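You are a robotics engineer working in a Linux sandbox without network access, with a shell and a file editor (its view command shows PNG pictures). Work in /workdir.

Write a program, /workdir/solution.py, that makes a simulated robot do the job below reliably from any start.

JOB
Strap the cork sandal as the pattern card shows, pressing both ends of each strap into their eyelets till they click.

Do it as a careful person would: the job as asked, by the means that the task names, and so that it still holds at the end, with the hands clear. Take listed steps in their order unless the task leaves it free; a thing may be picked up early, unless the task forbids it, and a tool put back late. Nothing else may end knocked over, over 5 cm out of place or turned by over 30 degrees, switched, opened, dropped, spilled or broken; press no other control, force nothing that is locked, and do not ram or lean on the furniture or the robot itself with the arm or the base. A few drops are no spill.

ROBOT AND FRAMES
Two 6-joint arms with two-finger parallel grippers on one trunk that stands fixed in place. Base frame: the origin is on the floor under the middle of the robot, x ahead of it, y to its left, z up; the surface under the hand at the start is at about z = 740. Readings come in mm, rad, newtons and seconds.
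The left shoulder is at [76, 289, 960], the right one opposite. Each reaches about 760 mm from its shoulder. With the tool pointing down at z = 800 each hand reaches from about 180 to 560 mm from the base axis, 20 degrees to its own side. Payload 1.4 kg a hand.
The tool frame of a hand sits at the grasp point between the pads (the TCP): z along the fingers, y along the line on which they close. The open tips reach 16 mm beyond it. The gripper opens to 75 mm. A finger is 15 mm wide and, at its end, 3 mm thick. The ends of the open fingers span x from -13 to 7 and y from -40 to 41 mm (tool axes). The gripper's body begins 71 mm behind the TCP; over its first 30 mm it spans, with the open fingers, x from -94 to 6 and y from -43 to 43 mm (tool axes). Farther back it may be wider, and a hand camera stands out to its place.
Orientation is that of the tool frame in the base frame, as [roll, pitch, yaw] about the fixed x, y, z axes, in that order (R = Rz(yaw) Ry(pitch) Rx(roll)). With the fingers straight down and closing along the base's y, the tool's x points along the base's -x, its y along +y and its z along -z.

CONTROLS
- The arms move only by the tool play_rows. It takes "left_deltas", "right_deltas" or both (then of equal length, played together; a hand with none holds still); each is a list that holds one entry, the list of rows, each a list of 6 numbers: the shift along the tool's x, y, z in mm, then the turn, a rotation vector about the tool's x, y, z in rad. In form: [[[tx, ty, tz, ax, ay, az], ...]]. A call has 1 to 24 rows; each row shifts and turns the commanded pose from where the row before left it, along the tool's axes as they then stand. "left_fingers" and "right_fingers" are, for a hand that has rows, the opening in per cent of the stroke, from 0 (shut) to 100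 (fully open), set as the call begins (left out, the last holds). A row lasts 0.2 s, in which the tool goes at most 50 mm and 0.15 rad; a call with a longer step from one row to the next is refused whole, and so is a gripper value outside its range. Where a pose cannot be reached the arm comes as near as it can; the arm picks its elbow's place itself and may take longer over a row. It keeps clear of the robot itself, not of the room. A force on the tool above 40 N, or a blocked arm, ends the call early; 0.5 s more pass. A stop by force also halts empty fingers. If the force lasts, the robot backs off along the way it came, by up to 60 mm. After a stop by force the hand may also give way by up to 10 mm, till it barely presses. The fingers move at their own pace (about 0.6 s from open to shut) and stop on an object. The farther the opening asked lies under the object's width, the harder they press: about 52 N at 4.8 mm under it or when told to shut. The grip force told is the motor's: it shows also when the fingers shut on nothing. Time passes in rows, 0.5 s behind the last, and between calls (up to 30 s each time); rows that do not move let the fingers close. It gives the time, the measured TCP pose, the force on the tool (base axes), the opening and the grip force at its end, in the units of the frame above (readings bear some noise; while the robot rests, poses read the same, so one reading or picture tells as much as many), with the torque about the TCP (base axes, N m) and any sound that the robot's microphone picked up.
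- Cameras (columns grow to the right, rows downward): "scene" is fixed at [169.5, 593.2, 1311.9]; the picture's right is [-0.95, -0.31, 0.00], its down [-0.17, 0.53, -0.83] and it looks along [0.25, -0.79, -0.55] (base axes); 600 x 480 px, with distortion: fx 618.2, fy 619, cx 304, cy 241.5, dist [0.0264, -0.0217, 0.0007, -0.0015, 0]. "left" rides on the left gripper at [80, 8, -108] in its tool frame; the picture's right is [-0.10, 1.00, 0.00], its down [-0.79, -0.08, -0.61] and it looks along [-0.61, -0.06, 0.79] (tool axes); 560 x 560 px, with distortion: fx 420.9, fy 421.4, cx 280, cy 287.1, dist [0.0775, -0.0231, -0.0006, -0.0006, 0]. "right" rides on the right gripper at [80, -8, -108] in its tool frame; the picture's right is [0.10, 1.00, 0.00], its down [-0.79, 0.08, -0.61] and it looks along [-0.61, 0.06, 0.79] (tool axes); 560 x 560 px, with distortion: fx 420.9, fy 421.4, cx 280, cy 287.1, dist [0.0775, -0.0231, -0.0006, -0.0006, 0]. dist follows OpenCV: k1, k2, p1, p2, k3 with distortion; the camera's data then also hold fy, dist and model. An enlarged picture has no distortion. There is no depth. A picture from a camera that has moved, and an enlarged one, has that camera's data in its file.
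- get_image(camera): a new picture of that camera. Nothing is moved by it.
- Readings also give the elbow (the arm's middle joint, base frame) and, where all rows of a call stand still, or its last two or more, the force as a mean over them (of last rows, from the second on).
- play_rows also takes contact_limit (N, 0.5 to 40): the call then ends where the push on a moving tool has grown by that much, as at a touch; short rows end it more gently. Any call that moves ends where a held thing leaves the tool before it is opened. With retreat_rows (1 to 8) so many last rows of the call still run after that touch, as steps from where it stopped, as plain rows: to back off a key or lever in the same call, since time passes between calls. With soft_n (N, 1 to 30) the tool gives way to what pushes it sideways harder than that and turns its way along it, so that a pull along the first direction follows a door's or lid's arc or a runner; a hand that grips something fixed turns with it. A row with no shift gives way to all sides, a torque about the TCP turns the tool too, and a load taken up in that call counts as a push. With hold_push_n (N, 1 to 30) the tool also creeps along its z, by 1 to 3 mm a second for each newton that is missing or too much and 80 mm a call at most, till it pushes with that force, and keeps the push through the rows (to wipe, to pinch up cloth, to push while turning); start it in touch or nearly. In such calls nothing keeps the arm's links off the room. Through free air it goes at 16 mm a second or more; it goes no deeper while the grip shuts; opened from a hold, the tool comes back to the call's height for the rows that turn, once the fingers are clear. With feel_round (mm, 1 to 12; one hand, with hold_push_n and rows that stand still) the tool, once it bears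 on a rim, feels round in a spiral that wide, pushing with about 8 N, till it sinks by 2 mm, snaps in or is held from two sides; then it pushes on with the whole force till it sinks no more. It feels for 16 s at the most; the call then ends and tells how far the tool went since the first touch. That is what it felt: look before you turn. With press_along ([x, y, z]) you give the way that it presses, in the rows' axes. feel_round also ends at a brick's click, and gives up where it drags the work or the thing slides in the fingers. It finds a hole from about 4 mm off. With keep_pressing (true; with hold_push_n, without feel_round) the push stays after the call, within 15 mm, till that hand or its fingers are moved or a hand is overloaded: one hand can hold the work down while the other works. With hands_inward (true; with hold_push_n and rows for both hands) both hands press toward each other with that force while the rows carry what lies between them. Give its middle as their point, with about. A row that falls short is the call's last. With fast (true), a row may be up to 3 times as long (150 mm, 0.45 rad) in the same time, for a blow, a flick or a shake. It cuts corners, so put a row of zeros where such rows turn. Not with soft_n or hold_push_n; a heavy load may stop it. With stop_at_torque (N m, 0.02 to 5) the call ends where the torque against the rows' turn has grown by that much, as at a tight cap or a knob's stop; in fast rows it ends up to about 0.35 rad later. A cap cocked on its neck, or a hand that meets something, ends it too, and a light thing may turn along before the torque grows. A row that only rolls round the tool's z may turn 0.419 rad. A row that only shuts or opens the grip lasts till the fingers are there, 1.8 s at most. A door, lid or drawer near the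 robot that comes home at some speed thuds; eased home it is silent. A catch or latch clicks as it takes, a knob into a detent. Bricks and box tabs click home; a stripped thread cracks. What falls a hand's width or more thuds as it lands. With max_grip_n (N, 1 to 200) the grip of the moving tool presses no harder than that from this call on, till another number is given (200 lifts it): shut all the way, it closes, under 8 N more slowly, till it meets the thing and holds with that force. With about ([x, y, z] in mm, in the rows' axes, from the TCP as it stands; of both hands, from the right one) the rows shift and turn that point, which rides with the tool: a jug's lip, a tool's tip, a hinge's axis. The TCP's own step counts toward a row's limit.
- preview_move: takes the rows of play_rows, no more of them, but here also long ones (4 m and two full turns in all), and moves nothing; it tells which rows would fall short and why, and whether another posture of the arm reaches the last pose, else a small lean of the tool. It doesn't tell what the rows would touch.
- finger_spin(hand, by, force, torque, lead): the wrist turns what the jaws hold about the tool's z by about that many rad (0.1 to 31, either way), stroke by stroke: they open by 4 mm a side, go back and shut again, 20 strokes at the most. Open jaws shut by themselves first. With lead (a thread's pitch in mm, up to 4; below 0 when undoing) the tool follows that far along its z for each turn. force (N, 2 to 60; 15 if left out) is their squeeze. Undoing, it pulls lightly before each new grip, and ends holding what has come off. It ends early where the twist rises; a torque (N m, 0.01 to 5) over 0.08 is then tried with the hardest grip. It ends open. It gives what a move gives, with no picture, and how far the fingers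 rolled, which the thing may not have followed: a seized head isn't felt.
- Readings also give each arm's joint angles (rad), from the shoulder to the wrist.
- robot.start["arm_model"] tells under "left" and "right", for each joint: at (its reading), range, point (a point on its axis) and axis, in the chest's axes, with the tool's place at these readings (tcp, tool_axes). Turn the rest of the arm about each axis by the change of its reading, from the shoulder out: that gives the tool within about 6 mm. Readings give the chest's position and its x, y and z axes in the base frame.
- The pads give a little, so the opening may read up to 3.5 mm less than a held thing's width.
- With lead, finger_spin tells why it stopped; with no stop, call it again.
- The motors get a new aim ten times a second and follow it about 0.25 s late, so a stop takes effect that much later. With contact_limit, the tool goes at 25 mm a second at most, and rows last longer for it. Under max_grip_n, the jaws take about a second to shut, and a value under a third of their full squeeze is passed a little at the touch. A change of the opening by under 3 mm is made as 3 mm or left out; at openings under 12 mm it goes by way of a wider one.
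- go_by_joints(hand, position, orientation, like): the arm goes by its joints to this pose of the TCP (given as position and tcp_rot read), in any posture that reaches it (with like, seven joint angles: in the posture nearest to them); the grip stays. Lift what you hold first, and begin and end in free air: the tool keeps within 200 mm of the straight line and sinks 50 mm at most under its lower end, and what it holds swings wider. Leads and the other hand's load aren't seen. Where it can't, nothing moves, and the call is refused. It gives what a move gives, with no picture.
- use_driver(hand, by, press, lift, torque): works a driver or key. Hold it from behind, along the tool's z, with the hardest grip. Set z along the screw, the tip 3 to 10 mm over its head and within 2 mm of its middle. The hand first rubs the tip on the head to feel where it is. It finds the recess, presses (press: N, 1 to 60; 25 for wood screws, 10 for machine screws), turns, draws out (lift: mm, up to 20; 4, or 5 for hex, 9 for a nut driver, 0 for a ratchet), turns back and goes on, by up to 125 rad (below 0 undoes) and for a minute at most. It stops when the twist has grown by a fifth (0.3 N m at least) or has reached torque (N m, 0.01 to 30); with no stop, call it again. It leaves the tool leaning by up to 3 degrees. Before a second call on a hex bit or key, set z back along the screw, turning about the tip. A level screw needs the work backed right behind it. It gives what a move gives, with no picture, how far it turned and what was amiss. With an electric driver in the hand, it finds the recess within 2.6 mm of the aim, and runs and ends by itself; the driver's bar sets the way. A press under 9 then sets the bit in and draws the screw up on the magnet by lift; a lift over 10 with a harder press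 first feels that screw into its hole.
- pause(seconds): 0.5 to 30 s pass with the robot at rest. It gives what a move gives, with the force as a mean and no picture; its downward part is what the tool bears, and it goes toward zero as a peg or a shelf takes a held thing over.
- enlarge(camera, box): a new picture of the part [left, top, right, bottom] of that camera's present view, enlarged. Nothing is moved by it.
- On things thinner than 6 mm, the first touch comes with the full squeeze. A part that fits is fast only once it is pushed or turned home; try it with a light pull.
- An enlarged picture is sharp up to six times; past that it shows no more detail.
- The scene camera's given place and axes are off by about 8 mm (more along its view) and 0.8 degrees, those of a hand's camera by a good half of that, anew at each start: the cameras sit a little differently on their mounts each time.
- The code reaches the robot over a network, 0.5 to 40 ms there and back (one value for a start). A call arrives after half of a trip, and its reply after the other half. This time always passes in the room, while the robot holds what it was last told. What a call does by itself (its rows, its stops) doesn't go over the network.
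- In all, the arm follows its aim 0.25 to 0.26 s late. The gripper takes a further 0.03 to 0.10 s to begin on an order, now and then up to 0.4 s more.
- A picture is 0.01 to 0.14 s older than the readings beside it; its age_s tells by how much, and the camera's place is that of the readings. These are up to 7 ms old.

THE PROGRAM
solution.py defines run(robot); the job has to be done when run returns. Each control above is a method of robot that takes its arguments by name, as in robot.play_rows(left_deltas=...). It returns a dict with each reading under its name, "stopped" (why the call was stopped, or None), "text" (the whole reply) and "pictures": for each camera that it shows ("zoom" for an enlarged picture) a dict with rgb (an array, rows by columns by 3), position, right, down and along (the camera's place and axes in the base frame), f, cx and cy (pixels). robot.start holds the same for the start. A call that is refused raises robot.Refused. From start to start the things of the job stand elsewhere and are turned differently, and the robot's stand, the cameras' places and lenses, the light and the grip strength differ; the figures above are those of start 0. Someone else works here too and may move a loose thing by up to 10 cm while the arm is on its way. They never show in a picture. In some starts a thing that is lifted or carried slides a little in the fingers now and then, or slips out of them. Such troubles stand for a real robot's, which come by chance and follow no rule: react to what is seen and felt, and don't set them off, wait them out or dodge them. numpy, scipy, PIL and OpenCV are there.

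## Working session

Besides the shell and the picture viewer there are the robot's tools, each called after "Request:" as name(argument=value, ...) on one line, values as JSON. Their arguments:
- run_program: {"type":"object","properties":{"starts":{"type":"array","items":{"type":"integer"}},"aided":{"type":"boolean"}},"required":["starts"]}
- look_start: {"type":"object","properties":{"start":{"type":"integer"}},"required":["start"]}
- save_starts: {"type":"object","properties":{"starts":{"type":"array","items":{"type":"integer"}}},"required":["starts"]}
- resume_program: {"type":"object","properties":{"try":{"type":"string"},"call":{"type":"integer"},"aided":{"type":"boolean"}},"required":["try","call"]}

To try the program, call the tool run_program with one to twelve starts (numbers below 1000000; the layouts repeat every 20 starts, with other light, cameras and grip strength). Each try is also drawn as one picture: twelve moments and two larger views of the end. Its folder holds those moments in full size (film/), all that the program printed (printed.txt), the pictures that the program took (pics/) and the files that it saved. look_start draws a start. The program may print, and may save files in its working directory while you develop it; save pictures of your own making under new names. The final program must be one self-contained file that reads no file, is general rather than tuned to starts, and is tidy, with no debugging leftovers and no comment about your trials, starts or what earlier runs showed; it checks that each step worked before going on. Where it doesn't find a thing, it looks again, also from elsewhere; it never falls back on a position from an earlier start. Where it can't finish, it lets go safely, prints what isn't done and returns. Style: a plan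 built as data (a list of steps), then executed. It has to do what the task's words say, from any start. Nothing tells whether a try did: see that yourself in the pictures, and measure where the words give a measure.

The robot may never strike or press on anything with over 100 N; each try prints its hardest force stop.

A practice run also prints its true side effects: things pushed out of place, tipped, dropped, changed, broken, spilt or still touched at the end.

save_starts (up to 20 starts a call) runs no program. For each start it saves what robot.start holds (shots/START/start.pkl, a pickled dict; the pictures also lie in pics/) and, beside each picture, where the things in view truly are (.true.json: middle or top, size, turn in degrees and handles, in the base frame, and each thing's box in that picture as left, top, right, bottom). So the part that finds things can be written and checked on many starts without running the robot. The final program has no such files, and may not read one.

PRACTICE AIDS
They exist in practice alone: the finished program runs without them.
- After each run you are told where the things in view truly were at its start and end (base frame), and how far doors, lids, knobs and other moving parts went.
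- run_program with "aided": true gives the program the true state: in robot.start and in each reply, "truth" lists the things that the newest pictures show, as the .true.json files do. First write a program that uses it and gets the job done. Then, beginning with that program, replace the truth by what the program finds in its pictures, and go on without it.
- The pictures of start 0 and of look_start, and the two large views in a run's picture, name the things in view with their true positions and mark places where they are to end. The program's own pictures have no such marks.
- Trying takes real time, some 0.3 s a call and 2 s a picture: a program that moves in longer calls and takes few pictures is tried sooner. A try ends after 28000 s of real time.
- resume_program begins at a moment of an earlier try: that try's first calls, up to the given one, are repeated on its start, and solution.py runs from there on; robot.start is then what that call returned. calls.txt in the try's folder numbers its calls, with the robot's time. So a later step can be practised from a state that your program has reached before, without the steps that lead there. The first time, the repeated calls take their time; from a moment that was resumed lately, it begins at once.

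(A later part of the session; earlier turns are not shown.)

```bash
cd /workdir; cat dev/src/a_head.py dev/src/b_view.py dev/src/c_see.py
```

```text
"""Straps a cork sandal as its pattern card shows.

Each hand first learns from pictures of the sole where its camera and fingertips truly are. Then, strap
by strap, one hand picks an end off the table and turns it pin down, the other takes the end that now
hangs free, and each presses its pin into an eyelet until it snaps.

Lengths are in mm and angles, where not said otherwise, in degrees. Poses are 4 x 4 matrices in the sole's
frame: origin in the middle of its top face, x to the toe, y to the left, z up.
"""
import collections
import itertools

import cv2
import numpy as np
from scipy.interpolate import CubicSpline
from scipy.ndimage import gaussian_filter1d, map_coordinates
from scipy.optimize import least_squares
from scipy.spatial.transform import Rotation

# The pattern card: each strap's colour and eyelets (row 1 is at the toe). A strap is first sought on the side named first.
PATTERN = [("red", "2R", "1L"), ("white", "2L", "1R"), ("green", "3R", "3L"), ("black", "4L", "4R")]
COLOUR = {name: colour for colour, *names in PATTERN for name in names}
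PARTNER = {a: b for _, *names in PATTERN for a, b in (names, names[::-1])}

# The straps: length from end to end, and how far the free end hangs below one that is held pin down.
STRAP_LENGTH = {"red": 158, "white": 176, "green": 196, "black": 221}
STRAP_DROP = {"red": 30, "white": 56, "green": 77, "black": 103}

# The sole: its eyelets, and the y of its two edges at stations that lie closer towards heel and toe.
EYELETS = {name: np.array([x, y, 0.0]) for name, (x, y) in {
    "1L": (73.8, 34.1), "1R": (73.8, -30.8), "2L": (29.5, 31.1), "2R": (29.5, -34.1),
    "3L": (-14.8, 16.0), "3R": (-14.8, -25.7), "4L": (-68.9, 19.9), "4R": (-68.9, -22.1)}.items()}
SOLE_LENGTH = 246.0
SOLE_EDGES = [
    [8.6, 13.1, 20.1, 25.5, 29.2, 31.1, 30.6, 29.1, 27.2, 26.3, 31.4,
     38.4, 43.9, 45.3, 44.8, 42.0, 37.0, 31.1, 24.5, 17.0, 12.8],
    [-9.6, -14.7, -22.0, -27.4, -31.1, -33.0, -32.6, -33.0, -34.9, -36.0, -39.5,
     -43.2, -45.2, -44.0, -41.5, -37.1, -30.7, -23.8, -16.4, -8.9, -3.2]]
CORK = np.array([1.15, 1.0, 0.8])    # its colour in neutral light
RING_TOP = 0.5           # the height of an eyelet's ring
HOLE, LINER, RING = 2.8, 3.7, 6.5    # the radii of its dark hole, its pale liner and its brass
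TABLE = -32.0            # the table's height below the sole's top
TABLE_IN_BASE = 740.0    # and above the floor
CARD_FOOT = 145.0        # the x at which the pattern card stands on it
JIG = np.array([[[-138, -59, -99], [138, 59, -23]], [[-14, -57, -99], [62, 57, -9]], [[-14, -46, -99], [134, 46, 0]],
                [[-134, -39, -99], [0, 39, 0]]])    # boxes round its board, its side blocks and the sole's two halves
NEIGHBOURS = np.array([[[-300, 250, -99], [300, 900, 12]],
                       [[-300, -900, -99], [300, -310, 15]]])    # and round the other work on the bench

# A strap's brass end, with the origin in its middle and z to the pin's tip: (z, radius) of its two parts.
PIN = [(13, 1.6), (12.3, 2.25), (3, 2.25)]
BARREL = [(3, 5.6), (2.6, 6), (-9, 6), (-13, 3.5)]
PIN_TIP = np.array([0, 0, 13.0])
HOME = 3.0               # the height of an end's middle once it has snapped in

UP = np.array([0.0, 0.0, 1.0])


class Trouble(Exception):
    """A step did not work."""


# ---------------------------------------------------------------------------------------------- geometry

def unit(v):
    return v / np.linalg.norm(v, axis=-1, keepdims=True)


def turn(vector):
    return cv2.Rodrigues(np.array(vector, float))[0]


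def rotvec(matrix):
    return Rotation.from_matrix(matrix).as_rotvec()


def pose(rotation=np.eye(3), position=(0, 0, 0)):
    matrix = np.eye(4)
    matrix[:3, :3], matrix[:3, 3] = rotation, position
    return matrix


def inverse(frame):
    return pose(frame[:3, :3].T, -frame[:3, :3].T @ frame[:3, 3])


def apply(frame, points):
    return np.asarray(points, float) @ frame[:3, :3].T + frame[:3, 3]


def shifted(frame, shift):
    return pose(position=shift) @ frame


def twist(x):
    """The pose for a shift x[:3] and a turn x[3:6] (rad)."""
    return pose(turn(x[3:6]), x[:3])


def difference(a, b):
    """Shift and turn (rad) from pose a to pose b, in a's axes."""
    step = inverse(a) @ b
    return np.r_[step[:3, 3], rotvec(step[:3, :3])]


def angle_about(axis, a, b):
    """The turn (rad) about an axis that brings direction a to direction b."""
    return np.arctan2(axis @ np.cross(a, b), a @ b - (a @ axis) * (b @ axis))


def level(heading):
    return np.array([np.cos(np.radians(heading)), np.sin(np.radians(heading)), 0.0])


def heading_of(v):
    return np.degrees(np.arctan2(v[1], v[0]))


def facing(heading, tilt, roll=0.0):
    """Tool axes with the camera opposite to the heading; a tilt below 0 points the fingers towards it."""
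    heading, tilt, roll = np.radians([heading, tilt, roll])
    return turn(heading * UP) @ np.diag([-1.0, 1, -1]) @ turn([0, tilt, 0]) @ turn([roll, 0, 0])


def pointing(axis, position):
    """A pose whose z is the given direction and whose y is level."""
    axis = unit(axis)
    side = level(heading_of(axis) + 90)
    return pose(np.c_[np.cross(side, axis), side, axis], position)


def degrees_between(a, b):
    return np.degrees(np.arccos(np.clip(unit(a) @ unit(b), -1, 1)))


def placing(rotation, tool_point, target):
    """The tool pose with these axes that brings a point of the tool to the target."""
    return pose(rotation, target - rotation @ np.asarray(tool_point, float))


class Chain:
    """Kinematics of an arm as its motors read it: a turntable, three pitch joints, a yaw and a roll joint."""

    def __init__(self, start, side):
        model = start["arm_model"][side]
        chest = pose(np.array(start["chest axes"], float).T, start["chest position"])
        used = [i for i, (low, high) in enumerate(model["range"]) if high > low]
        self.rest = np.array(model["at"])[used]
        self.limits = np.array(model["range"])[used]
        self.points = apply(chest, np.array(model["point"])[used])
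        self.axes = unit(np.array(model["axis"])[used] @ chest[:3, :3].T)
        self.tool = chest @ pose(Rotation.from_matrix(np.array(model["tool_axes"]).T).as_matrix(), model["tcp"])
        self.wrist = self.points[5] + self.axes[5] * ((self.points[4] - self.points[5]) @ self.axes[5])

    def forward(self, q):
        """The tool's pose in the base frame, and a point on and the direction of each joint's axis."""
        frame, points, axes = np.eye(4), [], []
        for point, axis, angle in zip(self.points, self.axes, q - self.rest):
            points.append(apply(frame, point))
            axes.append(frame[:3, :3] @ axis)
            rotation = turn(axis * angle)
            frame = frame @ pose(rotation, point - rotation @ point)
        return frame @ self.tool, np.array(points), np.array(axes)

    def jacobian(self, q):
        """Tool shift (m) and turn (rad) for each joint's turn (rad)."""
        tool, points, axes = self.forward(q)
        return np.vstack([np.cross(axes, tool[:3, 3] - points).T / 1000, axes.T])

    def solve(self, target):
        """The joint angles for a tool pose, or None if the arm is too short for it."""
        (foot, shoulder, elbow, forearm, _, _), (upright, pitch, _, _, yaw, roll) = self.points, self.axes
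        motion = target @ inverse(self.tool)
        wrist = apply(motion, self.wrist)
        swing = angle_about(upright, self.wrist - foot, wrist - foot)
        back = turn(-swing * upright)
        wrist, rotation = foot + back @ (wrist - foot), back @ motion[:3, :3]
        aim = rotation @ roll
        sense = np.sign(np.cross(yaw, roll) @ pitch)
        veer = sense * (np.arcsin(np.clip(aim @ pitch, -1, 1)) - np.arcsin(roll @ pitch))
        dip = angle_about(pitch, turn(veer * yaw) @ roll, aim)
        spin = rotvec((turn(dip * pitch) @ turn(veer * yaw)).T @ rotation) @ roll
        span = wrist - turn(dip * pitch) @ (self.wrist - forearm) - shoulder
        upper, lower = elbow - shoulder, forearm - elbow
        cosine = (span @ span - upper @ upper - lower @ lower) / (2 * np.linalg.norm(upper) * np.linalg.norm(lower))
        if abs(cosine) > 1:
            return None
        bend = np.arccos(cosine) - angle_about(pitch, upper, lower)
        lift = angle_about(pitch, upper + turn(bend * pitch) @ lower, span)
        q = self.rest + [swing, lift, bend, dip - lift - bend, veer, spin]
        middle = self.limits.mean(axis=1)
        return (q - middle + np.pi) % (2 * np.pi) - np.pi + middle

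    def margin(self, q):
        """How far (rad) a posture keeps from the joint limits and from a stretched elbow."""
        if q is None:
            return -1.0
        stretched = self.rest[2] - angle_about(self.axes[1], *np.diff(self.points[1:4], axis=0))
        return min((q - self.limits[:, 0]).min(), (self.limits[:, 1] - q).min(), (q[2] - stretched) / 3)


# ------------------------------------------------------------------------------------------------ vision

class View:
    """A picture and the pose of its camera (axes: right, down, along)."""

    def __init__(self, picture, frame, gains=1.0):
        self.rgb = np.float32(picture["rgb"] * gains)
        self.frame = frame
        self.focal = np.array([picture["f"], picture.get("fy", picture["f"])])
        self.centre = np.array([picture["cx"], picture["cy"]])
        self.dist = picture.get("dist", np.zeros(5))

    def project(self, points, frame=None):
        local = apply(inverse(self.frame if frame is None else frame), points)
        x, y = np.moveaxis(local[..., :2] / np.maximum(local[..., 2:], 1.0), -1, 0)
        k1, k2, p1, p2, k3 = self.dist
        r = np.minimum(x * x + y * y, 1.5)
        gain = 1 + r * (k1 + r * (k2 + r * k3))
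        return self.centre + self.focal * np.stack([x * gain + 2 * p1 * x * y + p2 * (r + 2 * x * x),
                                                    y * gain + 2 * p2 * x * y + p1 * (r + 2 * y * y)], axis=-1)

    def rays(self, pixels):
        """The directions in which pixels look."""
        lens = np.array([[self.focal[0], 0, self.centre[0]], [0, self.focal[1], self.centre[1]], [0, 0, 1]])
        flat = cv2.undistortPoints(np.array(pixels, float).reshape(-1, 1, 2), lens, np.array(self.dist, float))[:, 0]
        return unit(np.c_[flat, np.ones(len(flat))]) @ self.frame[:3, :3].T

    def scale(self, point):
        """Pixels per mm at a point."""
        return self.focal[0] / apply(inverse(self.frame), point)[..., 2]

    def apart(self, points, others):
        """By how many mm the line of sight to each point misses the nearest of some others."""
        eye = self.frame[:3, 3]
        rays, others = unit(points - eye)[..., None, :], np.reshape(others, (-1, 3)) - eye
        return np.linalg.norm(np.cross(rays, others), axis=-1).min(axis=-1, initial=np.inf)

    def shows(self, points, border=2):
        pixels = self.project(points)
        return ((pixels > border) & (pixels < np.array(self.rgb.shape[1::-1]) - 1 - border)).all(axis=-1)

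    def plan(self, xs, ys, z):
        """The picture laid on a level plane (rows go with x, columns with y), and where it has data."""
        points = np.stack(np.broadcast_arrays(xs[:, None], ys[None, :], z), axis=-1)
        pixels = self.project(points).astype(np.float32)
        return cv2.remap(self.rgb, pixels, None, cv2.INTER_LINEAR), self.shows(points)


def sample(image, pixels):
    return map_coordinates(image, [pixels[..., 1], pixels[..., 0]], order=1, cval=np.nan)


def colours(view, points):
    """The colours at those points that a view shows."""
    pixels = np.rint(view.project(points[view.shows(points)])).astype(int)
    return view.rgb[pixels[:, 1], pixels[:, 0]]


def sole_outline(count=150):
    """Evenly spaced points round the sole's top face, and their outward normals."""
    stations, fine = np.linspace(0, np.pi, len(SOLE_EDGES[0])), np.linspace(0, np.pi, 200)
    left, right = (np.c_[-SOLE_LENGTH / 2 * np.cos(fine), CubicSpline(stations, edge)(fine), 0 * fine]
                   for edge in SOLE_EDGES)
    loop = np.vstack([left, right[::-1], left[:1]])
    run = np.r_[0, np.cumsum(np.linalg.norm(np.diff(loop, axis=0), axis=1))]
    points = np.stack([np.interp(np.linspace(0, run[-1], count, endpoint=False), run, c) for c in loop.T], axis=1)
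    return points, unit(np.cross(UP, np.roll(points, -1, axis=0) - np.roll(points, 1, axis=0)))


OUTLINE, OUTWARD = sole_outline()


def cork(rgb):
    """A channel in which the cork stands out from jig, table and fingers."""
    return rgb[..., 0] - 0.5 * rgb[..., 2]


def search_sole(view, reach, turns):
    """Finds the outline within reach of the origin, a little stretched if need be; gives the camera's pose."""
    step, half = 2.0, 72
    span = np.arange(-half - int(reach / step), half + int(reach / step) + 1) * step
    image, known = view.plan(span, span, 0.0)
    image = cv2.GaussianBlur(cork(image), (0, 0), 1.0)
    slope = np.stack(np.gradient(image), axis=-1)
    slope *= (cv2.erode(known.astype(np.uint8), np.ones((7, 7))) / (np.linalg.norm(slope, axis=-1) + 4))[..., None]
    best = (-np.inf, None)
    for angle, long, wide in itertools.product(turns, (0.88, 0.94, 1, 1.06, 1.12), (0.92, 1, 1.08)):
        shape = turn(np.radians(angle) * UP) @ np.diag([long, wide, 1])
        points = OUTLINE @ shape.T
        stencil = np.zeros((2 * half + 1, 2 * half + 1, 2), np.float32)
        stencil[tuple(np.rint(points[:, :2] / step).astype(int).T + half)] = -(OUTWARD @ shape.T)[:, :2]
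        _, score, _, (column, row) = cv2.minMaxLoc(cv2.matchTemplate(slope.astype(np.float32), stencil, cv2.TM_CCORR))
        if score > best[0]:
            best = (score, points + [span[row + half], span[column + half], 0], angle)
    _, points, angle = best
    pixels = view.project(points)
    guess = inverse(pose(turn(np.radians(angle) * UP), points.mean(axis=0) - OUTLINE.mean(axis=0))) @ view.frame

    def misfit(x):
        return np.r_[(view.project(OUTLINE, twist(x) @ guess) - pixels).ravel(), x[:3] / 3, x[3:] * 100]

    return twist(least_squares(misfit, np.zeros(6)).x) @ guess


def slopes(image, pixels, normals, offsets):
    """How fast an image's value grows (per pixel) along lines through the pixels."""
    profiles = sample(image, pixels[:, None] + normals[:, None] * offsets[:, None])
    return gaussian_filter1d(profiles, 2, axis=1, order=1, mode="nearest") / (offsets[1] - offsets[0])


def strongest(responses, offsets):
    """Where along each line the response peaks, and how high; 0 where it has no peak or leaves the picture."""
    whole, responses = np.isfinite(responses).all(axis=1), np.nan_to_num(responses)
    peak = np.clip(responses.argmax(axis=1), 1, len(offsets) - 2)
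    before, top, after = (responses[np.arange(len(peak)), peak + k] for k in (-1, 0, 1))
    between = np.clip((after - before) / (2 * (2 * top - before - after) + 1e-9), -1, 1)
    return offsets[peak] + between * (offsets[1] - offsets[0]), top * whole * (top >= np.maximum(before, after))
< truncated lines 319-326 >
    """The points of the outline near which the sole's edge shows, and its normals and pixels there (all in pixels)."""
    pixels = view.project(OUTLINE, frame)
    normals = unit(np.roll(pixels, -1, axis=0) - np.roll(pixels, 1, axis=0)) @ [[0, 1], [-1, 0]]
    normals *= np.sign(np.sum(normals * (view.project(OUTLINE + OUTWARD, frame) - pixels), axis=1))[:, None]
    image, offsets = cv2.GaussianBlur(cork(view.rgb), (0, 0), blur), np.arange(-reach, reach + 0.01, 0.4 * blur)
    place, strength = strongest(-slopes(image, pixels, normals, offsets), offsets)
    seen = strength * blur > 2.4
    return OUTLINE[seen], normals[seen], (pixels + normals * place[:, None])[seen]


def fit_sole(view, frame):
    """Fits the camera's pose to the sole's edge. Gives it and the share of the edge that fits."""
    for reach in (10, 6, 4, 3):
        points, normals, edge = sole_edge(view, frame, reach, 0.6)
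        if len(points) < 30:
            return frame, 0.0

        def misfit(x):
            return np.sum((view.project(points, frame @ twist(x)) - edge) * normals, axis=1)

        fit = least_squares(misfit, np.zeros(6), loss="cauchy", f_scale=reach / 7, x_scale=[1] * 3 + [0.005] * 3)
        frame = frame @ twist(fit.x)
    return frame, np.sum(np.abs(fit.fun) < 0.7) / len(OUTLINE)


def brass(rgb):
    """How yellow a colour is: about 0.55 on brass, 0.2 on cork and 0 on the table, the straps and the fingers."""
    return np.maximum(rgb[..., :2].min(axis=-1) - rgb[..., 2], 0) / (rgb[..., 1] + 10)


def find_fingertip(view, tip):
    """The pixel of a finger's inner tip corner, seen against the cork, or None."""
    scale, (column, row) = view.scale(tip), view.project(tip)
    smooth = cv2.GaussianBlur(view.rgb, (0, 0), 1.5)
    warmth = (smooth[..., 0] - smooth[..., 2]) / (smooth[..., 0] + smooth[..., 2] + 20)
    behind = np.median(warmth[:max(int(row - 6 * scale), 10)])
    finger = np.percentile(warmth[int(row + 6 * scale):], 5)
    grey = cv2.morphologyEx(np.uint8(warmth < 0.6 * behind + 0.4 * finger), cv2.MORPH_OPEN, np.ones((5, 5)))
    _, labels = cv2.connectedComponents(grey)
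    if behind - finger < 0.05 or not labels[-1].any():
        return None
    mask = labels == np.bincount(labels[-1][labels[-1] > 0]).argmax()
    top = mask.any(axis=1).argmax()
    if abs(top - row) > 8 * scale:
        return None
    near, far = (np.flatnonzero(mask[int(top + depth * scale)]) for depth in (1.0, 4.0))
    inner = near[0] if tip[1] > 0 else near[-1]
    if abs(inner - column) > 10 * scale or not 1.5 < len(near) / scale < 4.5 or len(far) / scale > 7.5:
        return None
    return np.array([inner, top], float)


def find_ring(view, place, reach):
    """Where an empty eyelet near a place seems to lie, or None: glare changes its colours, but not its circles."""
    if not view.shows(place):
        return None
    pitch, half, reach = 0.2, 36, reach / max(unit(view.frame[:3, 3] - place)[2], 0.35)
    span = np.arange(-half - int(reach / pitch), half + int(reach / pitch) + 1) * pitch
    image, known = view.plan(place[0] + span, place[1] + span, RING_TOP)
    image, known = cv2.GaussianBlur(image, (0, 0), 1.2), cv2.erode(np.uint8(known), np.ones((7, 7)))
    offsets, match = np.moveaxis(np.mgrid[-half:half + 1, -half:half + 1], 0, -1) * pitch, 0
    for values, radius in (np.log(image[..., 2] + 20) / 2, HOLE), (brass(image), LINER), (-brass(image), RING):
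        slope = np.stack(np.gradient(values), axis=-1)
        slope *= (known / (np.linalg.norm(slope, axis=-1) + 0.01))[..., None]
        circle = np.abs(np.linalg.norm(offsets, axis=-1, keepdims=True) - radius) < 0.15
        match += cv2.matchTemplate(np.float32(slope), np.float32(offsets / radius * circle / circle.sum()), cv2.TM_CCORR)
    _, score, _, (column, row) = cv2.minMaxLoc(match / 3)
    return place + [span[row + half], span[column + half], RING_TOP] if score > 0.43 else None


def leeway(shift, swing, depth):
    """A matrix that makes a camera's twist of six errors of size 1: shifts, and swings (rad) about a point ahead."""
    matrix = np.diag(np.repeat([shift, swing], 3))
    matrix[:3, 3:] = swing * np.cross(np.eye(3), [0, 0, depth])
    return matrix


def register(view, names, reach, doubt, hides=None):
    """Corrects a view's pose by the empty eyelets and the sole's edge in it; doubt is how far it may be off (mm, rad).

    Gives the number of eyelets and the share of the edge that fit, and the leeway that is left.
    """
    def gaps(x):
        frame = given @ twist(loose @ x)
        return ((view.project(places, frame) - pixels) / max(0.12 * scale, 0.25),
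                np.sum((view.project(points, frame) - edge) * normals, axis=1) / scale)

    def misfit(x):
        rings, edges = gaps(x)
        return np.r_[tempered(rings.ravel(), 2 * reach), tempered(edges, reach / 4) / 0.9, x]

    given, x, shown = view.frame, np.zeros(6), view.shows(OUTLINE)
    scale = abs(np.median(view.scale(OUTLINE[shown] if shown.any() else OUTLINE)))
    loose = leeway(*doubt, view.focal[0] / scale)
    for reach in (reach, 2):
        found = [(EYELETS[name], find_ring(view, EYELETS[name], reach)) for name in names]
        found = [(place + RING_TOP * UP, seen) for place, seen in found
                 if seen is not None and not (hides and hides(view, seen))]
        places, seen = np.moveaxis(np.reshape(found, (-1, 2, 3)), 1, 0)
        pixels = view.project(seen)
        points, normals, edge = sole_edge(view, view.frame, reach * scale, max(0.2 * scale, 0.6))
        fit = least_squares(misfit, x)
        x = fit.x
        view.frame = given @ twist(loose @ x)
    rings, edges = gaps(x)
    return (np.sum(np.linalg.norm(rings, axis=1) < 4), np.sum(np.abs(edges) < 0.6) / len(OUTLINE),
            loose @ np.linalg.cholesky(np.linalg.inv(fit.jac.T @ fit.jac)))


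def find_cap(view, place, reach):
    """Where the flat back of an upright end seems to lie in a view from above, or None.

    It shows as half a ring that is yellower than the cord within and, by less, than the cone around it.
    """
    smooth = cv2.GaussianBlur(view.rgb, (0, 0), 0.15 * view.scale(place))
    yellow = np.log(np.maximum(smooth[..., :2].min(axis=-1) - smooth[..., 2], 0) + 10)
    steps = np.arange(-reach, reach, 0.12)
    middles = place + np.array(list(itertools.product(steps, steps, [0])))
    rim = np.array([level(heading_of(view.frame[:3, 1]) + angle) for angle in range(-90, 91, 12)])
    cord, cap, cone = (sample(yellow, view.project(middles[:, None] + radius * rim)) for radius in (1.5, 3.15, 3.85))
    inner, outer = (np.sort(np.nan_to_num(cap - other), axis=1)[:, 2:8].mean(axis=1) for other in (cord, cone))
    scores = inner / 2 + outer
    near = np.linalg.norm(middles - middles[scores.argmax()], axis=1) < 1
    return middles[near][(outer + inner / 20)[near].argmax()] if scores.max() > 0.5 else None


def brass_spots(view):
    """The middles of the brass patches in a picture."""
    mask = np.uint8(brass(cv2.GaussianBlur(view.rgb, (0, 0), 1.0)) > 0.42)
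    _, _, stats, middles = cv2.connectedComponentsWithStats(cv2.morphologyEx(mask, cv2.MORPH_CLOSE, np.ones((3, 3))))
    return middles[(stats[:, cv2.CC_STAT_AREA] > 20) & (stats[:, cv2.CC_STAT_AREA] < 4000)]


def crossings(first, second):
    """The places at which the rays to brass patches in two views meet."""
    spots = brass_spots(first), brass_spots(second)
    if min(len(part) for part in spots) == 0:
        return []
    places, a, b = [], first.frame[:3, 3], second.frame[:3, 3]
    for u, v in itertools.product(first.rays(spots[0]), second.rays(spots[1])):
        s, t = np.linalg.lstsq(np.c_[u, -v], b - a, rcond=None)[0]
        if min(s, t) > 60 and np.linalg.norm(a + s * u - b - t * v) < 7:
            places.append((a + s * u + b + t * v) / 2)
    return places


def brassiness(view, place):
    """How surely each pixel shows brass, blurred by half a mm at a place."""
    return np.clip(cv2.GaussianBlur(brass(view.rgb), (0, 0), 0.5 * view.scale(place)) * 2.5 - 0.6, 0, 1)


def cover(view, image, middles, axes):
    """For many poses of an end: how much more brass a view shows inside its outline than just outside."""
    inside = [(z, 0) for z in (-11, -7, -3, 1, 5, 7, 9, 11)] + [(z, r) for z in (-8, -3, 1.5) for r in (-4.3, 4.3)]
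    outside = [(16, 0), (-16, 0)] + [(z, side * r) for side in (1, -1)
                                     for z, r in ((-14, 6), (-8, 8), (-3, 8), (2, 8), (5.5, 4.6), (9, 4.3), (12, 4.3))]
    lengthwise, sideways = np.array(inside + outside).T[:, :, None]
    across = unit(np.cross(axes, middles - view.frame[:3, 3]))
    points = middles[:, None] + lengthwise * axes[:, None] + sideways * across[:, None]
    values = np.nan_to_num(sample(image, view.project(points)))
    return values[:, :len(inside)].mean(axis=1) - values[:, len(inside):].mean(axis=1)


def search_end(views, place, lying):
    """The pose near a place in which an end covers the brass in the views best, and the worst view's score."""
    images = [brassiness(view, place) for view in views]
    free = np.array([1, 1, 0 if lying else 1])
    random = np.random.default_rng(0)
    middles, axes = np.tile(place, (30, 1)), random.normal(size=(30, 3)) * free
    for shift, swing in ((3, 3), (2, 0.4), (1.2, 0.25), (0.7, 0.15), (0.4, 0.08)):
        middles = np.repeat(middles, 40, axis=0) + shift * random.normal(size=(1200, 3)) * free
        axes = unit(np.repeat(axes, 40, axis=0) + swing * random.normal(size=(1200, 3)) * free)
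        axes[axes[:, 2] > 0.3] *= -1    # no loose end points upwards
        scores = [cover(view, image, middles, axes) for view, image in zip(views, images)]
        best = np.argsort(-np.sum(scores, axis=0))[:30]
        middles, axes, score = middles[best], axes[best], np.min(scores, axis=0)[best[0]]
    return pointing(axes[0], middles[0]), score


def misplacement(view, end, reach):
    """The shift across the line of sight that lays an end best on the brass in a view."""
    steps = np.arange(-reach, reach + 0.1, 0.5)
    shifts = np.array(list(itertools.product(steps, steps))) @ pointing(end[:3, 3] - view.frame[:3, 3], 0)[:3, :2].T
    scores = cover(view, brassiness(view, end[:3, 3]), end[:3, 3] + shifts, np.tile(end[:3, 2], (len(shifts), 1)))
    return shifts[scores.argmax()]


def strap_colour(view, end):
    """The colour of the cord that leaves an end, or None if in doubt. Its dull side counts, as any cord may gleam."""
    def colour(lengths, offsets):
        points = np.array([end[:3, 3] + z * end[:3, 2] + y * across for z in lengths for y in offsets])
        return np.vstack([colours(view, points), np.zeros(3)]).T + 5

    across = unit(np.cross(end[:3, 2], end[:3, 3] - view.frame[:3, 3]))
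    red, green, _ = colour(range(-23, -15), np.linspace(-1.5, 1.5, 7))
    metal = np.median(colour(range(-8, 2), np.linspace(-4, 4, 7))[1])
    table = np.median(colour(range(-23, -15), (-8, -6, 6, 8))[1]) * (end[2, 3] < TABLE + 9)
    dull = np.percentile(green, 25)
    if np.percentile(red / green, 75) > 1.6:
        return "red"
    if np.percentile(green / red, 75) > 1.35:
        return "green"
    return "white" if dull > 1.15 * max(metal, table) else "black" if dull < 0.9 * metal else None


END_PARTS = [np.array([(r * np.cos(a), r * np.sin(a), z) for z, r in part for a in np.arange(48) * np.pi / 24])
             for part in (PIN, BARREL)]


def silhouette(view, end):
    """Points of an end (in its frame) along its outline in a view, and the outline's normals there."""
    hulls = [part[cv2.convexHull(np.float32(view.project(apply(end, part))), returnPoints=False)[:, 0]]
             for part in END_PARTS]
    scale, points, normals = view.scale(end[:3, 3]), [], []
    for hull, other in zip(hulls, hulls[::-1]):
        loop = np.vstack([hull, hull[:1]])
        run = np.r_[0, np.cumsum(np.linalg.norm(np.diff(view.project(apply(end, loop)), axis=0), axis=1))]
        spaced = np.stack([np.interp(np.arange(0, run[-1], 0.7 * scale), run, c) for c in loop.T], axis=1)
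        pixels, border = view.project(apply(end, spaced)), np.float32(view.project(apply(end, other)))
        normal = unit(np.roll(pixels, -1, axis=0) - np.roll(pixels, 1, axis=0)) @ [[0, 1], [-1, 0]]
        normal *= np.sign(np.sum(normal * (pixels - pixels.mean(axis=0)), axis=1))[:, None]
        outer = np.array([cv2.pointPolygonTest(border, tuple(pixel), True) < -0.6 * scale for pixel in pixels])
        points.append(spaced[outer])
        normals.append(normal[outer])
    return np.vstack(points), np.vstack(normals)


def fit_end(views, guess, leeways, prior, reaches, hides=None, swell=0.0):
    """Fits an end to its outline in the views, whose poses may give by their leeways.

    prior(end, frames): further residuals; hides(view, points): which points of the outline can't be seen;
    swell: by what share the end may seem too large or too small.
    Gives the end's pose, the views' poses and, for each view, the length of outline that fits.
    """
    def poses(x):
        parts = np.split(x[6:], len(views))
        return guess @ twist(np.r_[x[:5], 0]), [view.frame @ twist(loose @ part)
                                                for view, loose, part in zip(views, leeways, parts)]

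    def gaps(x):
        (end, frames), size = poses(x), 1 + swell * x[5]
        return [np.sum((view.project(apply(end, size * points), frame) - edge) * normals, axis=1) / scale
                for view, frame, scale, (points, normals, edge) in zip(views, frames, scales, edges)]

    def misfit(x):
        return np.r_[tempered(np.concatenate(gaps(x)), reach / 4) / 0.3, x[5:], prior(*poses(x))]

    scales = [view.scale(guess[:3, 3]) for view in views]
    images = [[cv2.GaussianBlur(image, (0, 0), max(0.6, 0.1 * scale))
               for image in (brass(view.rgb), np.log(view.rgb.mean(axis=-1) + 20))]
              for view, scale in zip(views, scales)]
    x = np.zeros(6 + sum(loose.shape[1] for loose in leeways))
    for reach in reaches:
        (end, frames), edges = poses(x), []
        for view, frame, image, scale in zip(views, frames, images, scales):
            points, normals = silhouette(view, end)
            pixels = view.project(apply(end, points), frame)
            offsets = np.arange(-1, 1.001, 0.1 / reach) * max(reach * scale, 2.5)
            yellow, bright = (slopes(channel, pixels, normals, offsets) for channel in image)
            place, strength = strongest(np.maximum(-yellow, 0) + 0.35 * np.abs(bright), offsets)
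            seen = strength * max(0.6 * scale, 2.5) > 0.1
            if hides:
                seen &= ~hides(view, apply(end, points))
            edges.append((points[seen], normals[seen], (pixels + normals * place[:, None])[seen]))
        x = least_squares(misfit, x, x_scale=np.r_[1, 1, 1, 0.1, 0.1, np.ones(len(x) - 5)], ftol=1e-4).x
    return *poses(x), [0.7 * np.sum(np.abs(gap) < max(0.3, 0.7 / scale)) for gap, scale in zip(gaps(x), scales)]
```

```bash
cd /workdir; sed -n 112,124p dev/src/b_view.py; cat dev/src/d_rig.py dev/src/e_cal.py
```

```text
def strongest(responses, offsets):
    """Where along each line the response peaks, and how high; 0 where it has no peak or leaves the picture."""
    whole, responses = np.isfinite(responses).all(axis=1), np.nan_to_num(responses)
    peak = np.clip(responses.argmax(axis=1), 1, len(offsets) - 2)
    before, top, after = (responses[np.arange(len(peak)), peak + k] for k in (-1, 0, 1))
    between = np.clip((after - before) / (2 * (2 * top - before - after) + 1e-9), -1, 1)
    return offsets[peak] + between * (offsets[1] - offsets[0]), top * whole * (top >= np.maximum(before, after))


def tempered(gaps, soft):
    """Residuals that count ever less once they are larger than soft."""
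    return np.sign(gaps) * np.sqrt(np.log1p((gaps / soft) ** 2)) * soft


# ------------------------------------------------------------------------------------------------- robot

STROKE = 75.0
OPENING = 22.0                      # of the fingers round a barrel
TIP = np.array([7.0, 0.0, 16.0])    # midway between the fingertips' corners on the camera's side, in tool axes
HAND_BOXES = np.array([[[-94, -60, -110], [7, 60, -71]], [[-100, -55, -280], [12, 55, -110]],
                       [[7, -17, -127], [99, 17, -107]]], float)    # the gripper's body, the wrist and the camera
HAND_MARGINS = np.repeat([15, 22, 28], [18, 54, 27])    # that the robot keeps between a hand's points and the other hand
BODY = np.array([[[-500, -500, 0], [180, 500, 865]], [[0, 225, 0], [125, 360, 990]],
                 [[0, -360, 0], [125, -225, 990]]])    # the robot's trunk and shoulders, in the base frame


def hand_points(gap):
    """Points on the outside of a hand whose fingers are gap apart, in tool axes; the fingertips come first."""
    fingers = [(x, side * (gap / 2 + thickness), z) for x, z, thickness in
               ((7, 16, 3), (-2, 16, 3), (-12, 6, 5), (7, 5, 5), (7, -6, 8), (7, -17, 10),
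                (7, -30, 13), (-35, -25, 13), (-65, -50, 18))
               for side in (1, -1)]
    boxes = [point for low, high in HAND_BOXES for point in itertools.product(*np.linspace(low, high, 3).T)]
    return np.array(fingers + boxes)


HAND = hand_points(OPENING)


def box_gap(points, low, high):
    """About how far points lie outside a box (below 0: inside)."""
    return np.maximum(low - points, points - high).max(axis=-1)


def hand_gap(points, gap):
    """About how far points (in tool axes) lie outside a hand whose fingers are gap apart."""
    x, y, z = points[..., 0], np.abs(points[..., 1]) - gap / 2, points[..., 2]
    fingers = np.maximum.reduce([x - 7, z - 16, -71 - z, -y, y - 3 - 0.25 * (16 - z), 0.73 * (z - 16) - 0.69 * (x + 2)])
    return np.minimum.reduce([fingers] + [box_gap(points, *box) for box in HAND_BOXES])


def end_gap(points):
    """About how far points (in an end's frame) lie outside it and the first bit of its cord."""
    radius, z = np.hypot(points[..., 0], points[..., 1]), points[..., 2]
    return np.minimum(np.maximum(radius - 6, np.abs(z + 5) - 8), np.maximum(radius - 2.5, np.abs(z + 15) - 28))


def sight_lines(points, eye):
    """Samples of the lines from points to a camera, closer together near the points."""
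    way = eye - points
    length = np.linalg.norm(way, axis=-1, keepdims=True)
    steps = np.minimum(np.geomspace(1, 250, 28)[:, None], length[..., None, :] - 45)
    return points[..., None, :] + steps * (way / length)[..., None, :]


def card_gap(points, foot=CARD_FOOT):
    """How far points lie in front of the pattern card, which leans back from its foot."""
    return (foot - points[..., 0]) * 0.91 + (points[..., 2] - TABLE) * 0.42


def clearance(tool, gap=STROKE, card=CARD_FOOT):
    """How far a hand keeps from the table and what stands on it; but for the fingertips, 8 mm count as none."""
    points = apply(tool, hand_points(gap))
    gaps = np.minimum.reduce([points[:, 2] - TABLE + 2.5, card_gap(points, card)]
                             + [box_gap(points, *box) for box in (*JIG, *NEIGHBOURS)])
    return min(gaps[:12].min(), gaps[12:].min() - 8)


def given_frame(picture):
    """A camera's pose in the base frame as the robot tells it."""
    axes = np.array([picture["right"], picture["down"], picture["along"]], float).T
    return pose(Rotation.from_matrix(axes).as_matrix(), picture["position"])


class Arm:
    """An arm and its camera, with a model of how their true poses differ from what the motors read."""

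    # Joint offsets (rad), sag of the joints (rad for each m of lever), the camera's mount, the sole's place.
    USUAL = np.r_[[0] * 6, [0.005, 0.003, 0.011, 0.093, 0.138], [0] * 12]
    SPREAD = np.r_[[0.04] * 6, [0.007, 0.004, 0.008, 0.04, 0.05], [5] * 3, [0.008] * 3, 25, 25, 8, 0.01, 0.01, 0.05]

    def __init__(self, rig, side):
        self.rig, self.side = rig, side
        self.sign = 1 if side == "left" else -1
        self.chain = Chain(rig.reading, side)
        self.lens = rig.reading["pictures"][side]
        self.mount = inverse(self.read_pose()) @ given_frame(self.lens)
        self.gains = np.ones(3)    # that take the colour cast out of its pictures
        self.base = np.eye(4)
        self.errors = self.USUAL
        self.sole_sights, self.tip_sights, self.calibrated = [], [], False
        self.held = None    # the pose, in the tool's frame, of the strap end between the fingers
        self.tried = []     # the tool poses of the grasps that have failed since the last good one

    def read(self, name):
        return self.rig.reading[f"{self.side}_{name}"]

    def gap(self):
        return self.read("grip_width")

    def on_barrel(self):
        return 8.5 < self.gap() < 13

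    def read_pose(self):
        return pose(Rotation.from_euler("xyz", self.read("tcp_rot")).as_matrix(), self.read("position"))

    def joints(self):
        q = self.chain.solve(self.read_pose())
        return np.delete(self.read("joint angles"), 2) if q is None else q

    def slack(self, q, errors):
        """How far each joint truly stands from its reading."""
        tool, points, axes = self.chain.forward(q)
        levers = np.sum(axes * np.cross(UP, apply(tool, [-20, 0, -110]) - points), axis=1) / 1000
        elbow = axes[1] @ np.cross(UP, points[2] - points[1]) / 1000
        return errors[:6] + np.r_[0, errors[6] * elbow + errors[7] * levers[1], errors[8:11] * levers[2:5], 0]

    def tool(self, q=None, errors=None):
        q, errors = self.joints() if q is None else q, self.errors if errors is None else errors
        return twist(errors[17:]) @ self.base @ self.chain.forward(q + self.slack(q, errors))[0]

    def eye(self, errors=None):
        """The camera's pose in the tool's frame."""
        return self.mount @ twist((self.errors if errors is None else errors)[11:17])

    def end(self):
        """The pose of the held end."""
        return self.tool() @ self.held

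    def solve(self, target):
        q = self.chain.solve(inverse(twist(self.errors[17:]) @ self.base) @ target)
        return None if q is None else q - self.slack(q, self.errors)

    def margin(self, target):
        """How far (rad) a pose keeps from the arm's limits and from folding the wrist back onto the body."""
        wrist = apply(inverse(self.base) @ target @ inverse(self.chain.tool), self.chain.wrist)
        return min(self.chain.margin(self.solve(target)), (wrist[0] - 45) / 300)

    def learn(self):
        """Fits the error model to all sights of the sole and of the fingertips."""
        def misfit(errors):
            eye = self.eye(errors)
            parts = [weight @ difference(seen, self.tool(q, errors) @ eye) for q, seen, weight in self.sole_sights]
            parts += [(view.project(point, eye) - pixel) / view.scale(point) / 0.1
                      for view, point, pixel in self.tip_sights]
            return np.concatenate(parts + [(errors - self.USUAL) / self.SPREAD])

        self.errors = least_squares(misfit, self.errors, x_scale=self.SPREAD, loss="soft_l1", f_scale=3,
                                    ftol=1e-4).x

    def correct(self, shift):
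        """Takes note, until the model is next fitted, that the hand truly stands by this shift elsewhere."""
        self.errors = self.errors + np.r_[[0] * 17, shift, 0, 0, 0]

    def view(self):
        picture = self.rig.robot.get_image(camera=self.side)["pictures"][self.side]
        return View(picture, self.tool() @ self.eye(), self.gains)

    def zoom(self, point, radius):
        """An enlarged view of all that lies within a radius of a point."""
        wide = View(self.lens, self.tool() @ self.eye())
        size = np.array(wide.rgb.shape[1::-1])
        half = np.clip(radius * wide.scale(point), 47, size.min() / 2)
        middle = np.clip(wide.project(point), half, size - half)
        box = [int(v) for v in np.r_[middle - half, middle + half]]
        return View(self.rig.robot.enlarge(camera=self.side, box=box)["pictures"]["zoom"], wide.frame, self.gains)

    def move(self, target, **options):
        self.rig.move({self: target}, **options)

    def fingers(self, opening, rest=4):
        """Sets the opening (mm) and waits for so many rows."""
        self.rig.play({self: np.zeros((rest, 6))}, {self: opening})


class Rig:
    """The robot and its latest readings."""

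    def __init__(self, robot):
        self.robot, self.reading = robot, robot.start
        self.arms = Arm(self, "left"), Arm(self, "right")
        self.located = self.inspected = False
        self.filled = set()    # the eyelets that are done
        self.snapped = False   # whether the pin that is being pressed has been heard to snap

    def arm(self, side):
        return self.arms[side == "right"]

    def other(self, arm):
        return self.arms[arm.side == "left"]

    def holders(self):
        return [arm for arm in self.arms if arm.held is not None]

    def empty_eyelets(self):
        return [name for name in EYELETS if name not in self.filled]

    def cords(self, rule=all):
        """Points on the ends that stand on the sole, and along the arch of each strap with all (or any) of them in."""
        points = [EYELETS[name] + height * UP for name in self.filled for height in (5, 15, 25)]
        for colour, *names in PATTERN:
            if rule(name in self.filled for name in names):
                a, b = (EYELETS[name] for name in names)
                half = np.linalg.norm(b - a) / 2
                height = np.sqrt(2 * ((STRAP_LENGTH[colour] - 26) / np.pi) ** 2 - half ** 2)
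                points += [(a + b) / 2 + (b - a) / 2 * np.cos(t) + (16 + height * np.sin(t)) * UP
                           for t in np.linspace(0, np.pi, 15)]
        return np.reshape(points, (-1, 3))

    def play(self, rows, openings=None):
        for first in range(0, len(next(iter(rows.values()))), 24):
            order = {f"{arm.side}_deltas": [part[first:first + 24].tolist()] for arm, part in rows.items()}
            order.update({f"{arm.side}_fingers": 100 * gap / STROKE for arm, gap in (openings or {}).items()})
            self.reading = self.robot.play_rows(**order)
            self.snapped |= any(line.startswith("heard") and "snap" in line for line in self.reading["text"].split("\n"))
            for arm in self.holders():
                if not arm.on_barrel():
                    arm.held = None
                    raise Trouble(f"the end slipped from the {arm.side} hand")
            if self.reading["stopped"]:
                raise Trouble(self.reading["stopped"])

    def move(self, targets, openings=None, step=35.0, within=4.0, tries=2, allowed=12.0):
        """Brings tools to their targets together, and corrects what the soft joints leave."""
        for _ in range(tries):
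            goals = {arm: arm.solve(target) for arm, target in targets.items()}
            if min(arm.chain.margin(goal) for arm, goal in goals.items()) < 0:
                raise Trouble("a pose is out of reach")
            for count in itertools.count(1):
                rows = {arm: rows_along(arm.chain, arm.joints(), goal, count) for arm, goal in goals.items()}
                if all(np.linalg.norm(part.reshape(-1, 2, 3) / [[step], [0.12]], axis=2).max() <= 1
                       for part in rows.values()):
                    break
            self.play(rows, openings)
            left = [difference(arm.tool(), target) for arm, target in targets.items()]
            miss = max(np.linalg.norm(d[:3]) + 30 * np.linalg.norm(d[3:]) for d in left)
            if miss < within:
                break
        if miss > allowed:
            raise Trouble("a hand fell short of its pose")


def rows_along(chain, start, goal, count):
    """Rows from one posture to another: in a straight line where the tool turns little, else joint by joint."""
    first = chain.forward(start)[0]
    whole = difference(first, chain.forward(goal)[0])
    shares = np.linspace(0, 1, count + 1)
    if np.linalg.norm(whole[3:]) < 0.35:
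        way = [first @ twist(share * whole) for share in shares]
    else:
        way = [chain.forward(start + share * (goal - start))[0] for share in shares]
    return np.array([difference(a, b) for a, b in zip(way, way[1:])])


# ------------------------------------------------------------------------------------ moving and looking

def body_gap(arm, points):
    return box_gap(apply(inverse(arm.base), points)[:, None], BODY[:, 0], BODY[:, 1]).min()


def room(arm, tool, gap=None, other_tool=None):
    """How far a hand keeps from the body, from the straps on the sole and from a margin round the other hand."""
    other, gap = arm.rig.other(arm), arm.gap() if gap is None else gap
    between = inverse(tool) @ (other.tool() if other_tool is None else other_tool)
    return min(body_gap(arm, apply(tool, hand_points(gap))),
               hand_gap(apply(inverse(tool), arm.rig.cords()), gap).min(initial=np.inf),
               (hand_gap(apply(between, hand_points(other.gap())), gap) - HAND_MARGINS).min(),
               (hand_gap(apply(inverse(between), hand_points(gap)), other.gap()) - HAND_MARGINS).min())


def crowding(arm, tools, other_tool=None):
    """A cost that grows as the poses of a hand come near anything else."""
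    least = min(room(arm, tool, OPENING, other_tool) for tool in tools)
    return 4 * max(20 - least, 0) + 10 * max(5 - least, 0)


def cord_gap(rig, points):
    """How far points keep from the straps on the sole, as these stand or are about to."""
    return np.linalg.norm(points[:, None] - rig.cords(any), axis=-1).min(initial=np.inf) - 5


def sight_room(arm, eye, target):
    """How far the line from an arm's camera to a target keeps from the other hand, the body and standing straps."""
    other = arm.rig.other(arm)
    line = target + np.arange(25, np.linalg.norm(eye - target), 8)[:, None] * unit(eye - target)
    return min(cord_gap(arm.rig, line), hand_gap(apply(inverse(other.tool()), line), other.gap()).min(),
               body_gap(arm, line))


def base_pose(arm, rotation, position):
    return twist(arm.errors[17:]) @ arm.base @ pose(rotation, position)


def rest_pose(arm):
    """Out of the other hand's way and high above everything on the table."""
    return base_pose(arm, facing(0, -10), [290, 340 * arm.sign, TABLE_IN_BASE + 220])


def admitted(arm, stops):
    """Whether the robot finds that it can take a hand through these poses."""
    postures = [arm.joints()] + [arm.solve(stop) for stop in stops]
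    if min(arm.chain.margin(q) for q in postures[1:]) < 0.01:
        return False
    rows = np.vstack([rows_along(arm.chain, a, b, 4) for a, b in zip(postures, postures[1:])])
    return "fall short" not in arm.rig.robot.preview_move(**{f"{arm.side}_deltas": [rows.tolist()]})["text"]


def route(arm, target, then=()):
    """The stops on the clearest way to a pose from which the hand can go on to some others, or None."""
    def least_gap(tools):
        return np.array([min(clearance(tool, arm.gap()) for tool in tools), min(room(arm, tool) for tool in tools)])

    def shortfall(stops):
        postures = [arm.joints()] + [arm.solve(stop) for stop in stops]
        if any(q is None for q in postures):
            return np.inf
        tools = [arm.tool(a + share * (b - a)) for a, b in zip(postures, postures[1:]) for share in np.arange(8) / 8]
        return max(0, *(wanted - least_gap(tools)))

    wanted = np.minimum(least_gap([arm.tool(), target]) - 3, 15)
    ways = [[target]] + [[shifted(tool, max(height - tool[2, 3], 0) * UP) for tool in (arm.tool(), target)] + [target]
                         for height in (60, 110, 150)]
    if arm.held is None:
        ways += [[way[0], rest_pose(arm)] + way[1:] for way in ways[1:]]
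    for allowed in (0, 12):
        for way in ways:
            if shortfall(way) <= allowed and admitted(arm, way + list(then)):
                return way
    return None


def follow(arm, stops, **options):
    if stops is None:
        raise Trouble(f"the {arm.side} hand has no free way")
    for stop in stops[:-1]:
        if np.abs(difference(arm.tool(), stop)).max() > 0.1:
            arm.move(stop, **{**options, "tries": 1})
    arm.move(stops[-1], **options)


def travel(arm, *targets, **options):
    """Takes a hand to the first of some poses to which there is a way."""
    follow(arm, next(filter(None, (route(arm, target) for target in targets)), None), **options)


def retire(arm):
    travel(arm, rest_pose(arm), tries=1)


def carry(rig, targets):
    """Takes held ends in straight lines to where they are in the target poses; the hands turn on the way."""
    ways = {arm: (arm.end(), difference(arm.end(), target @ arm.held)) for arm, target in targets.items()}
    count = 1 + int(max(np.linalg.norm(way[3:]) for _, way in ways.values()) / 0.3)
    for share in np.arange(1, count + 1) / count:
        rig.move({arm: start @ twist(share * way) @ inverse(arm.held) for arm, (start, way) in ways.items()},
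                 step=14, tries=1, allowed=25)


def viewpoints(arm, ray, target, distances):
    """All safe tool poses from which a ray of the camera (in its axes) meets the target."""
    tools = []
    for heading, tilt, roll, distance in itertools.product(range(-105, 106, 15), range(-45, 31, 15),
                                                           (-20, 0, 20), distances):
        tool = placing(facing(heading, tilt, roll), apply(arm.eye(), distance * unit(np.array(ray, float))), target)
        across = -arm.sign * apply(inverse(arm.base), apply(tool, [0, 0, -200]))[1]
        if across < 90 and arm.margin(tool) > 0.12 and clearance(tool) > 25 and room(arm, tool) > 20:
            tools.append(tool)
    return tools


def sameness(direction, seen):
    """A cost for looking in about a direction that has been tried."""
    return sum(6 * max(25 - degrees_between(direction, other), 0) for other in seen)


def look_from(arm, target, direction, distance, avoid=()):
    """Takes the camera to where it looks at a target as nearly in a direction as it can, but in none to avoid."""
    def cost(tool):
        eye = (tool @ arm.eye())[:3, 3]
        return (degrees_between(target - eye, direction) + 3 * max(12 - sight_room(arm, eye, target), 0)
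                + 6 * np.abs(arm.solve(tool) - arm.joints()).max() + abs(np.linalg.norm(target - eye) - distance) / 10
                + sameness(target - eye, avoid))

    travel(arm, *sorted(viewpoints(arm, (0, -0.3, 1), target, (distance, distance + 60)), key=cost)[:8],
           tries=1, allowed=np.inf)
    return target - (arm.tool() @ arm.eye())[:3, 3]


def slanting(heading, dip):
    """The direction with this heading that goes down by the dip."""
    return level(heading) * np.cos(np.radians(dip)) - UP * np.sin(np.radians(dip))


# ------------------------------------------------------------------------------------------- calibration

def locate_sole(rig):
    """Finds the sole roughly, with any camera and from several places, and makes its frame the arms' frame."""
    middle = pose(position=[-400, 0, TABLE - TABLE_IN_BASE])
    pictures = rig.reading["pictures"]
    for heading in (None, 25, 50):
        if heading:
            rig.move({arm: base_pose(arm, facing(-arm.sign * heading, 0), [300, 200 * arm.sign, TABLE_IN_BASE + 250])
                      for arm in rig.arms})
            pictures = {name: rig.robot.get_image(camera=name)["pictures"][name] for name in pictures}
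        for name in ("scene", "left", "right"):
            view = View(pictures[name], middle @ given_frame(pictures[name]))
            frame, share = fit_sole(view, search_sole(view, 260, range(-45, 46, 3)))
            sole = view.frame @ inverse(frame)
            if share > 0.45 and sole[2, 2] > 0.98 and abs(sole[2, 3]) < 50:
                sole = pose(turn(np.radians(heading_of(sole[:3, 0])) * UP), sole[:3, 3] * [1, 1, 0])
                for arm in rig.arms:
                    arm.base = inverse(sole) @ middle
                rig.move({arm: rest_pose(arm) for arm in rig.arms}, tries=1)
                rig.located = True
                return
    raise Trouble("the sole was not found")


def sight_sole(arm, reach=0):
    """Takes a picture. If enough of the sole shows in it near where it should, the arm learns from it."""
    view = arm.view()
    expected = view.frame
    if reach:
        view.frame, _ = fit_sole(view, search_sole(view, reach, range(-9, 10, 3)))
    rings, share, loose = register(view, arm.rig.empty_eyelets(), 8, (10, 0.08))
    if rings + 10 * share > 5 and np.linalg.norm(difference(view.frame, expected)[3:]) < 0.2:
        loose = np.c_[loose, leeway(0.5, 0.002, 150)]
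        arm.sole_sights.append((arm.joints(), view.frame, np.linalg.inv(np.linalg.cholesky(loose @ loose.T))))
        arm.learn()
        if not arm.calibrated:
            colour = np.median(colours(view, OUTLINE - 9 * OUTWARD), axis=0) + 1
            arm.gains *= (CORK * colour[1] / colour) ** (1 / len(arm.sole_sights))
    else:
        view.frame = expected
    return view


def calibrate(rig, side):
    """A hand looks at the sole from postures as unlike as can be, and at each fingertip against the cork."""
    arm = rig.arm(side)
    arm.fingers(STROKE, 1)
    postures = [arm.solve(tool) for tool in viewpoints(arm, (0, -0.25, 1), np.zeros(3), (210, 260))
                if (tool @ arm.eye())[2, 3] > 100]
    if not postures:
        raise Trouble("the sole is out of reach")
    chosen = [min(postures, key=lambda q: np.linalg.norm(q - arm.joints()))]
    for _ in range(13):
        chosen.append(max(postures, key=lambda q: min(np.linalg.norm((q - c) * [2, 2, 1, 1, 1.5, 0.6]) for c in chosen)))
    for batch in chosen[:8], chosen[8:11], chosen[11:]:
        while batch and len(arm.sole_sights) < 8:
            batch.sort(key=lambda q: np.abs(q - arm.joints()).max())
            stops = route(arm, arm.tool(batch.pop(0)))
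            if stops:
                follow(arm, stops, tries=1)
                sight_sole(arm, 60 if len(arm.sole_sights) < 4 else 0)
    if len(arm.sole_sights) < 5:
        raise Trouble(f"the {arm.side} camera saw too little of the sole")
    for finger in (1, -1):
        tip = TIP + [0, finger * arm.gap() / 2, 0]
        tools = viewpoints(arm, apply(inverse(arm.eye()), tip), np.array([50.0, 0, 0]), (220, 250))
        tools.sort(key=lambda tool: np.abs(arm.solve(tool) - arm.joints()).max() - (tool @ arm.eye())[2, 3] / 150)
        for first in range(0, 32, 8):
            travel(arm, *tools[first:first + 8], tries=1)
            view = arm.zoom(apply(arm.tool(), tip), 15)
            view.frame = arm.eye()
            pixel = find_fingertip(view, tip)
            if pixel is not None:
                arm.tip_sights.append((view, tip, pixel))
                break
        else:
            raise Trouble(f"a fingertip of the {arm.side} hand was not seen")
    arm.learn()
    arm.calibrated = True
    retire(arm)
```

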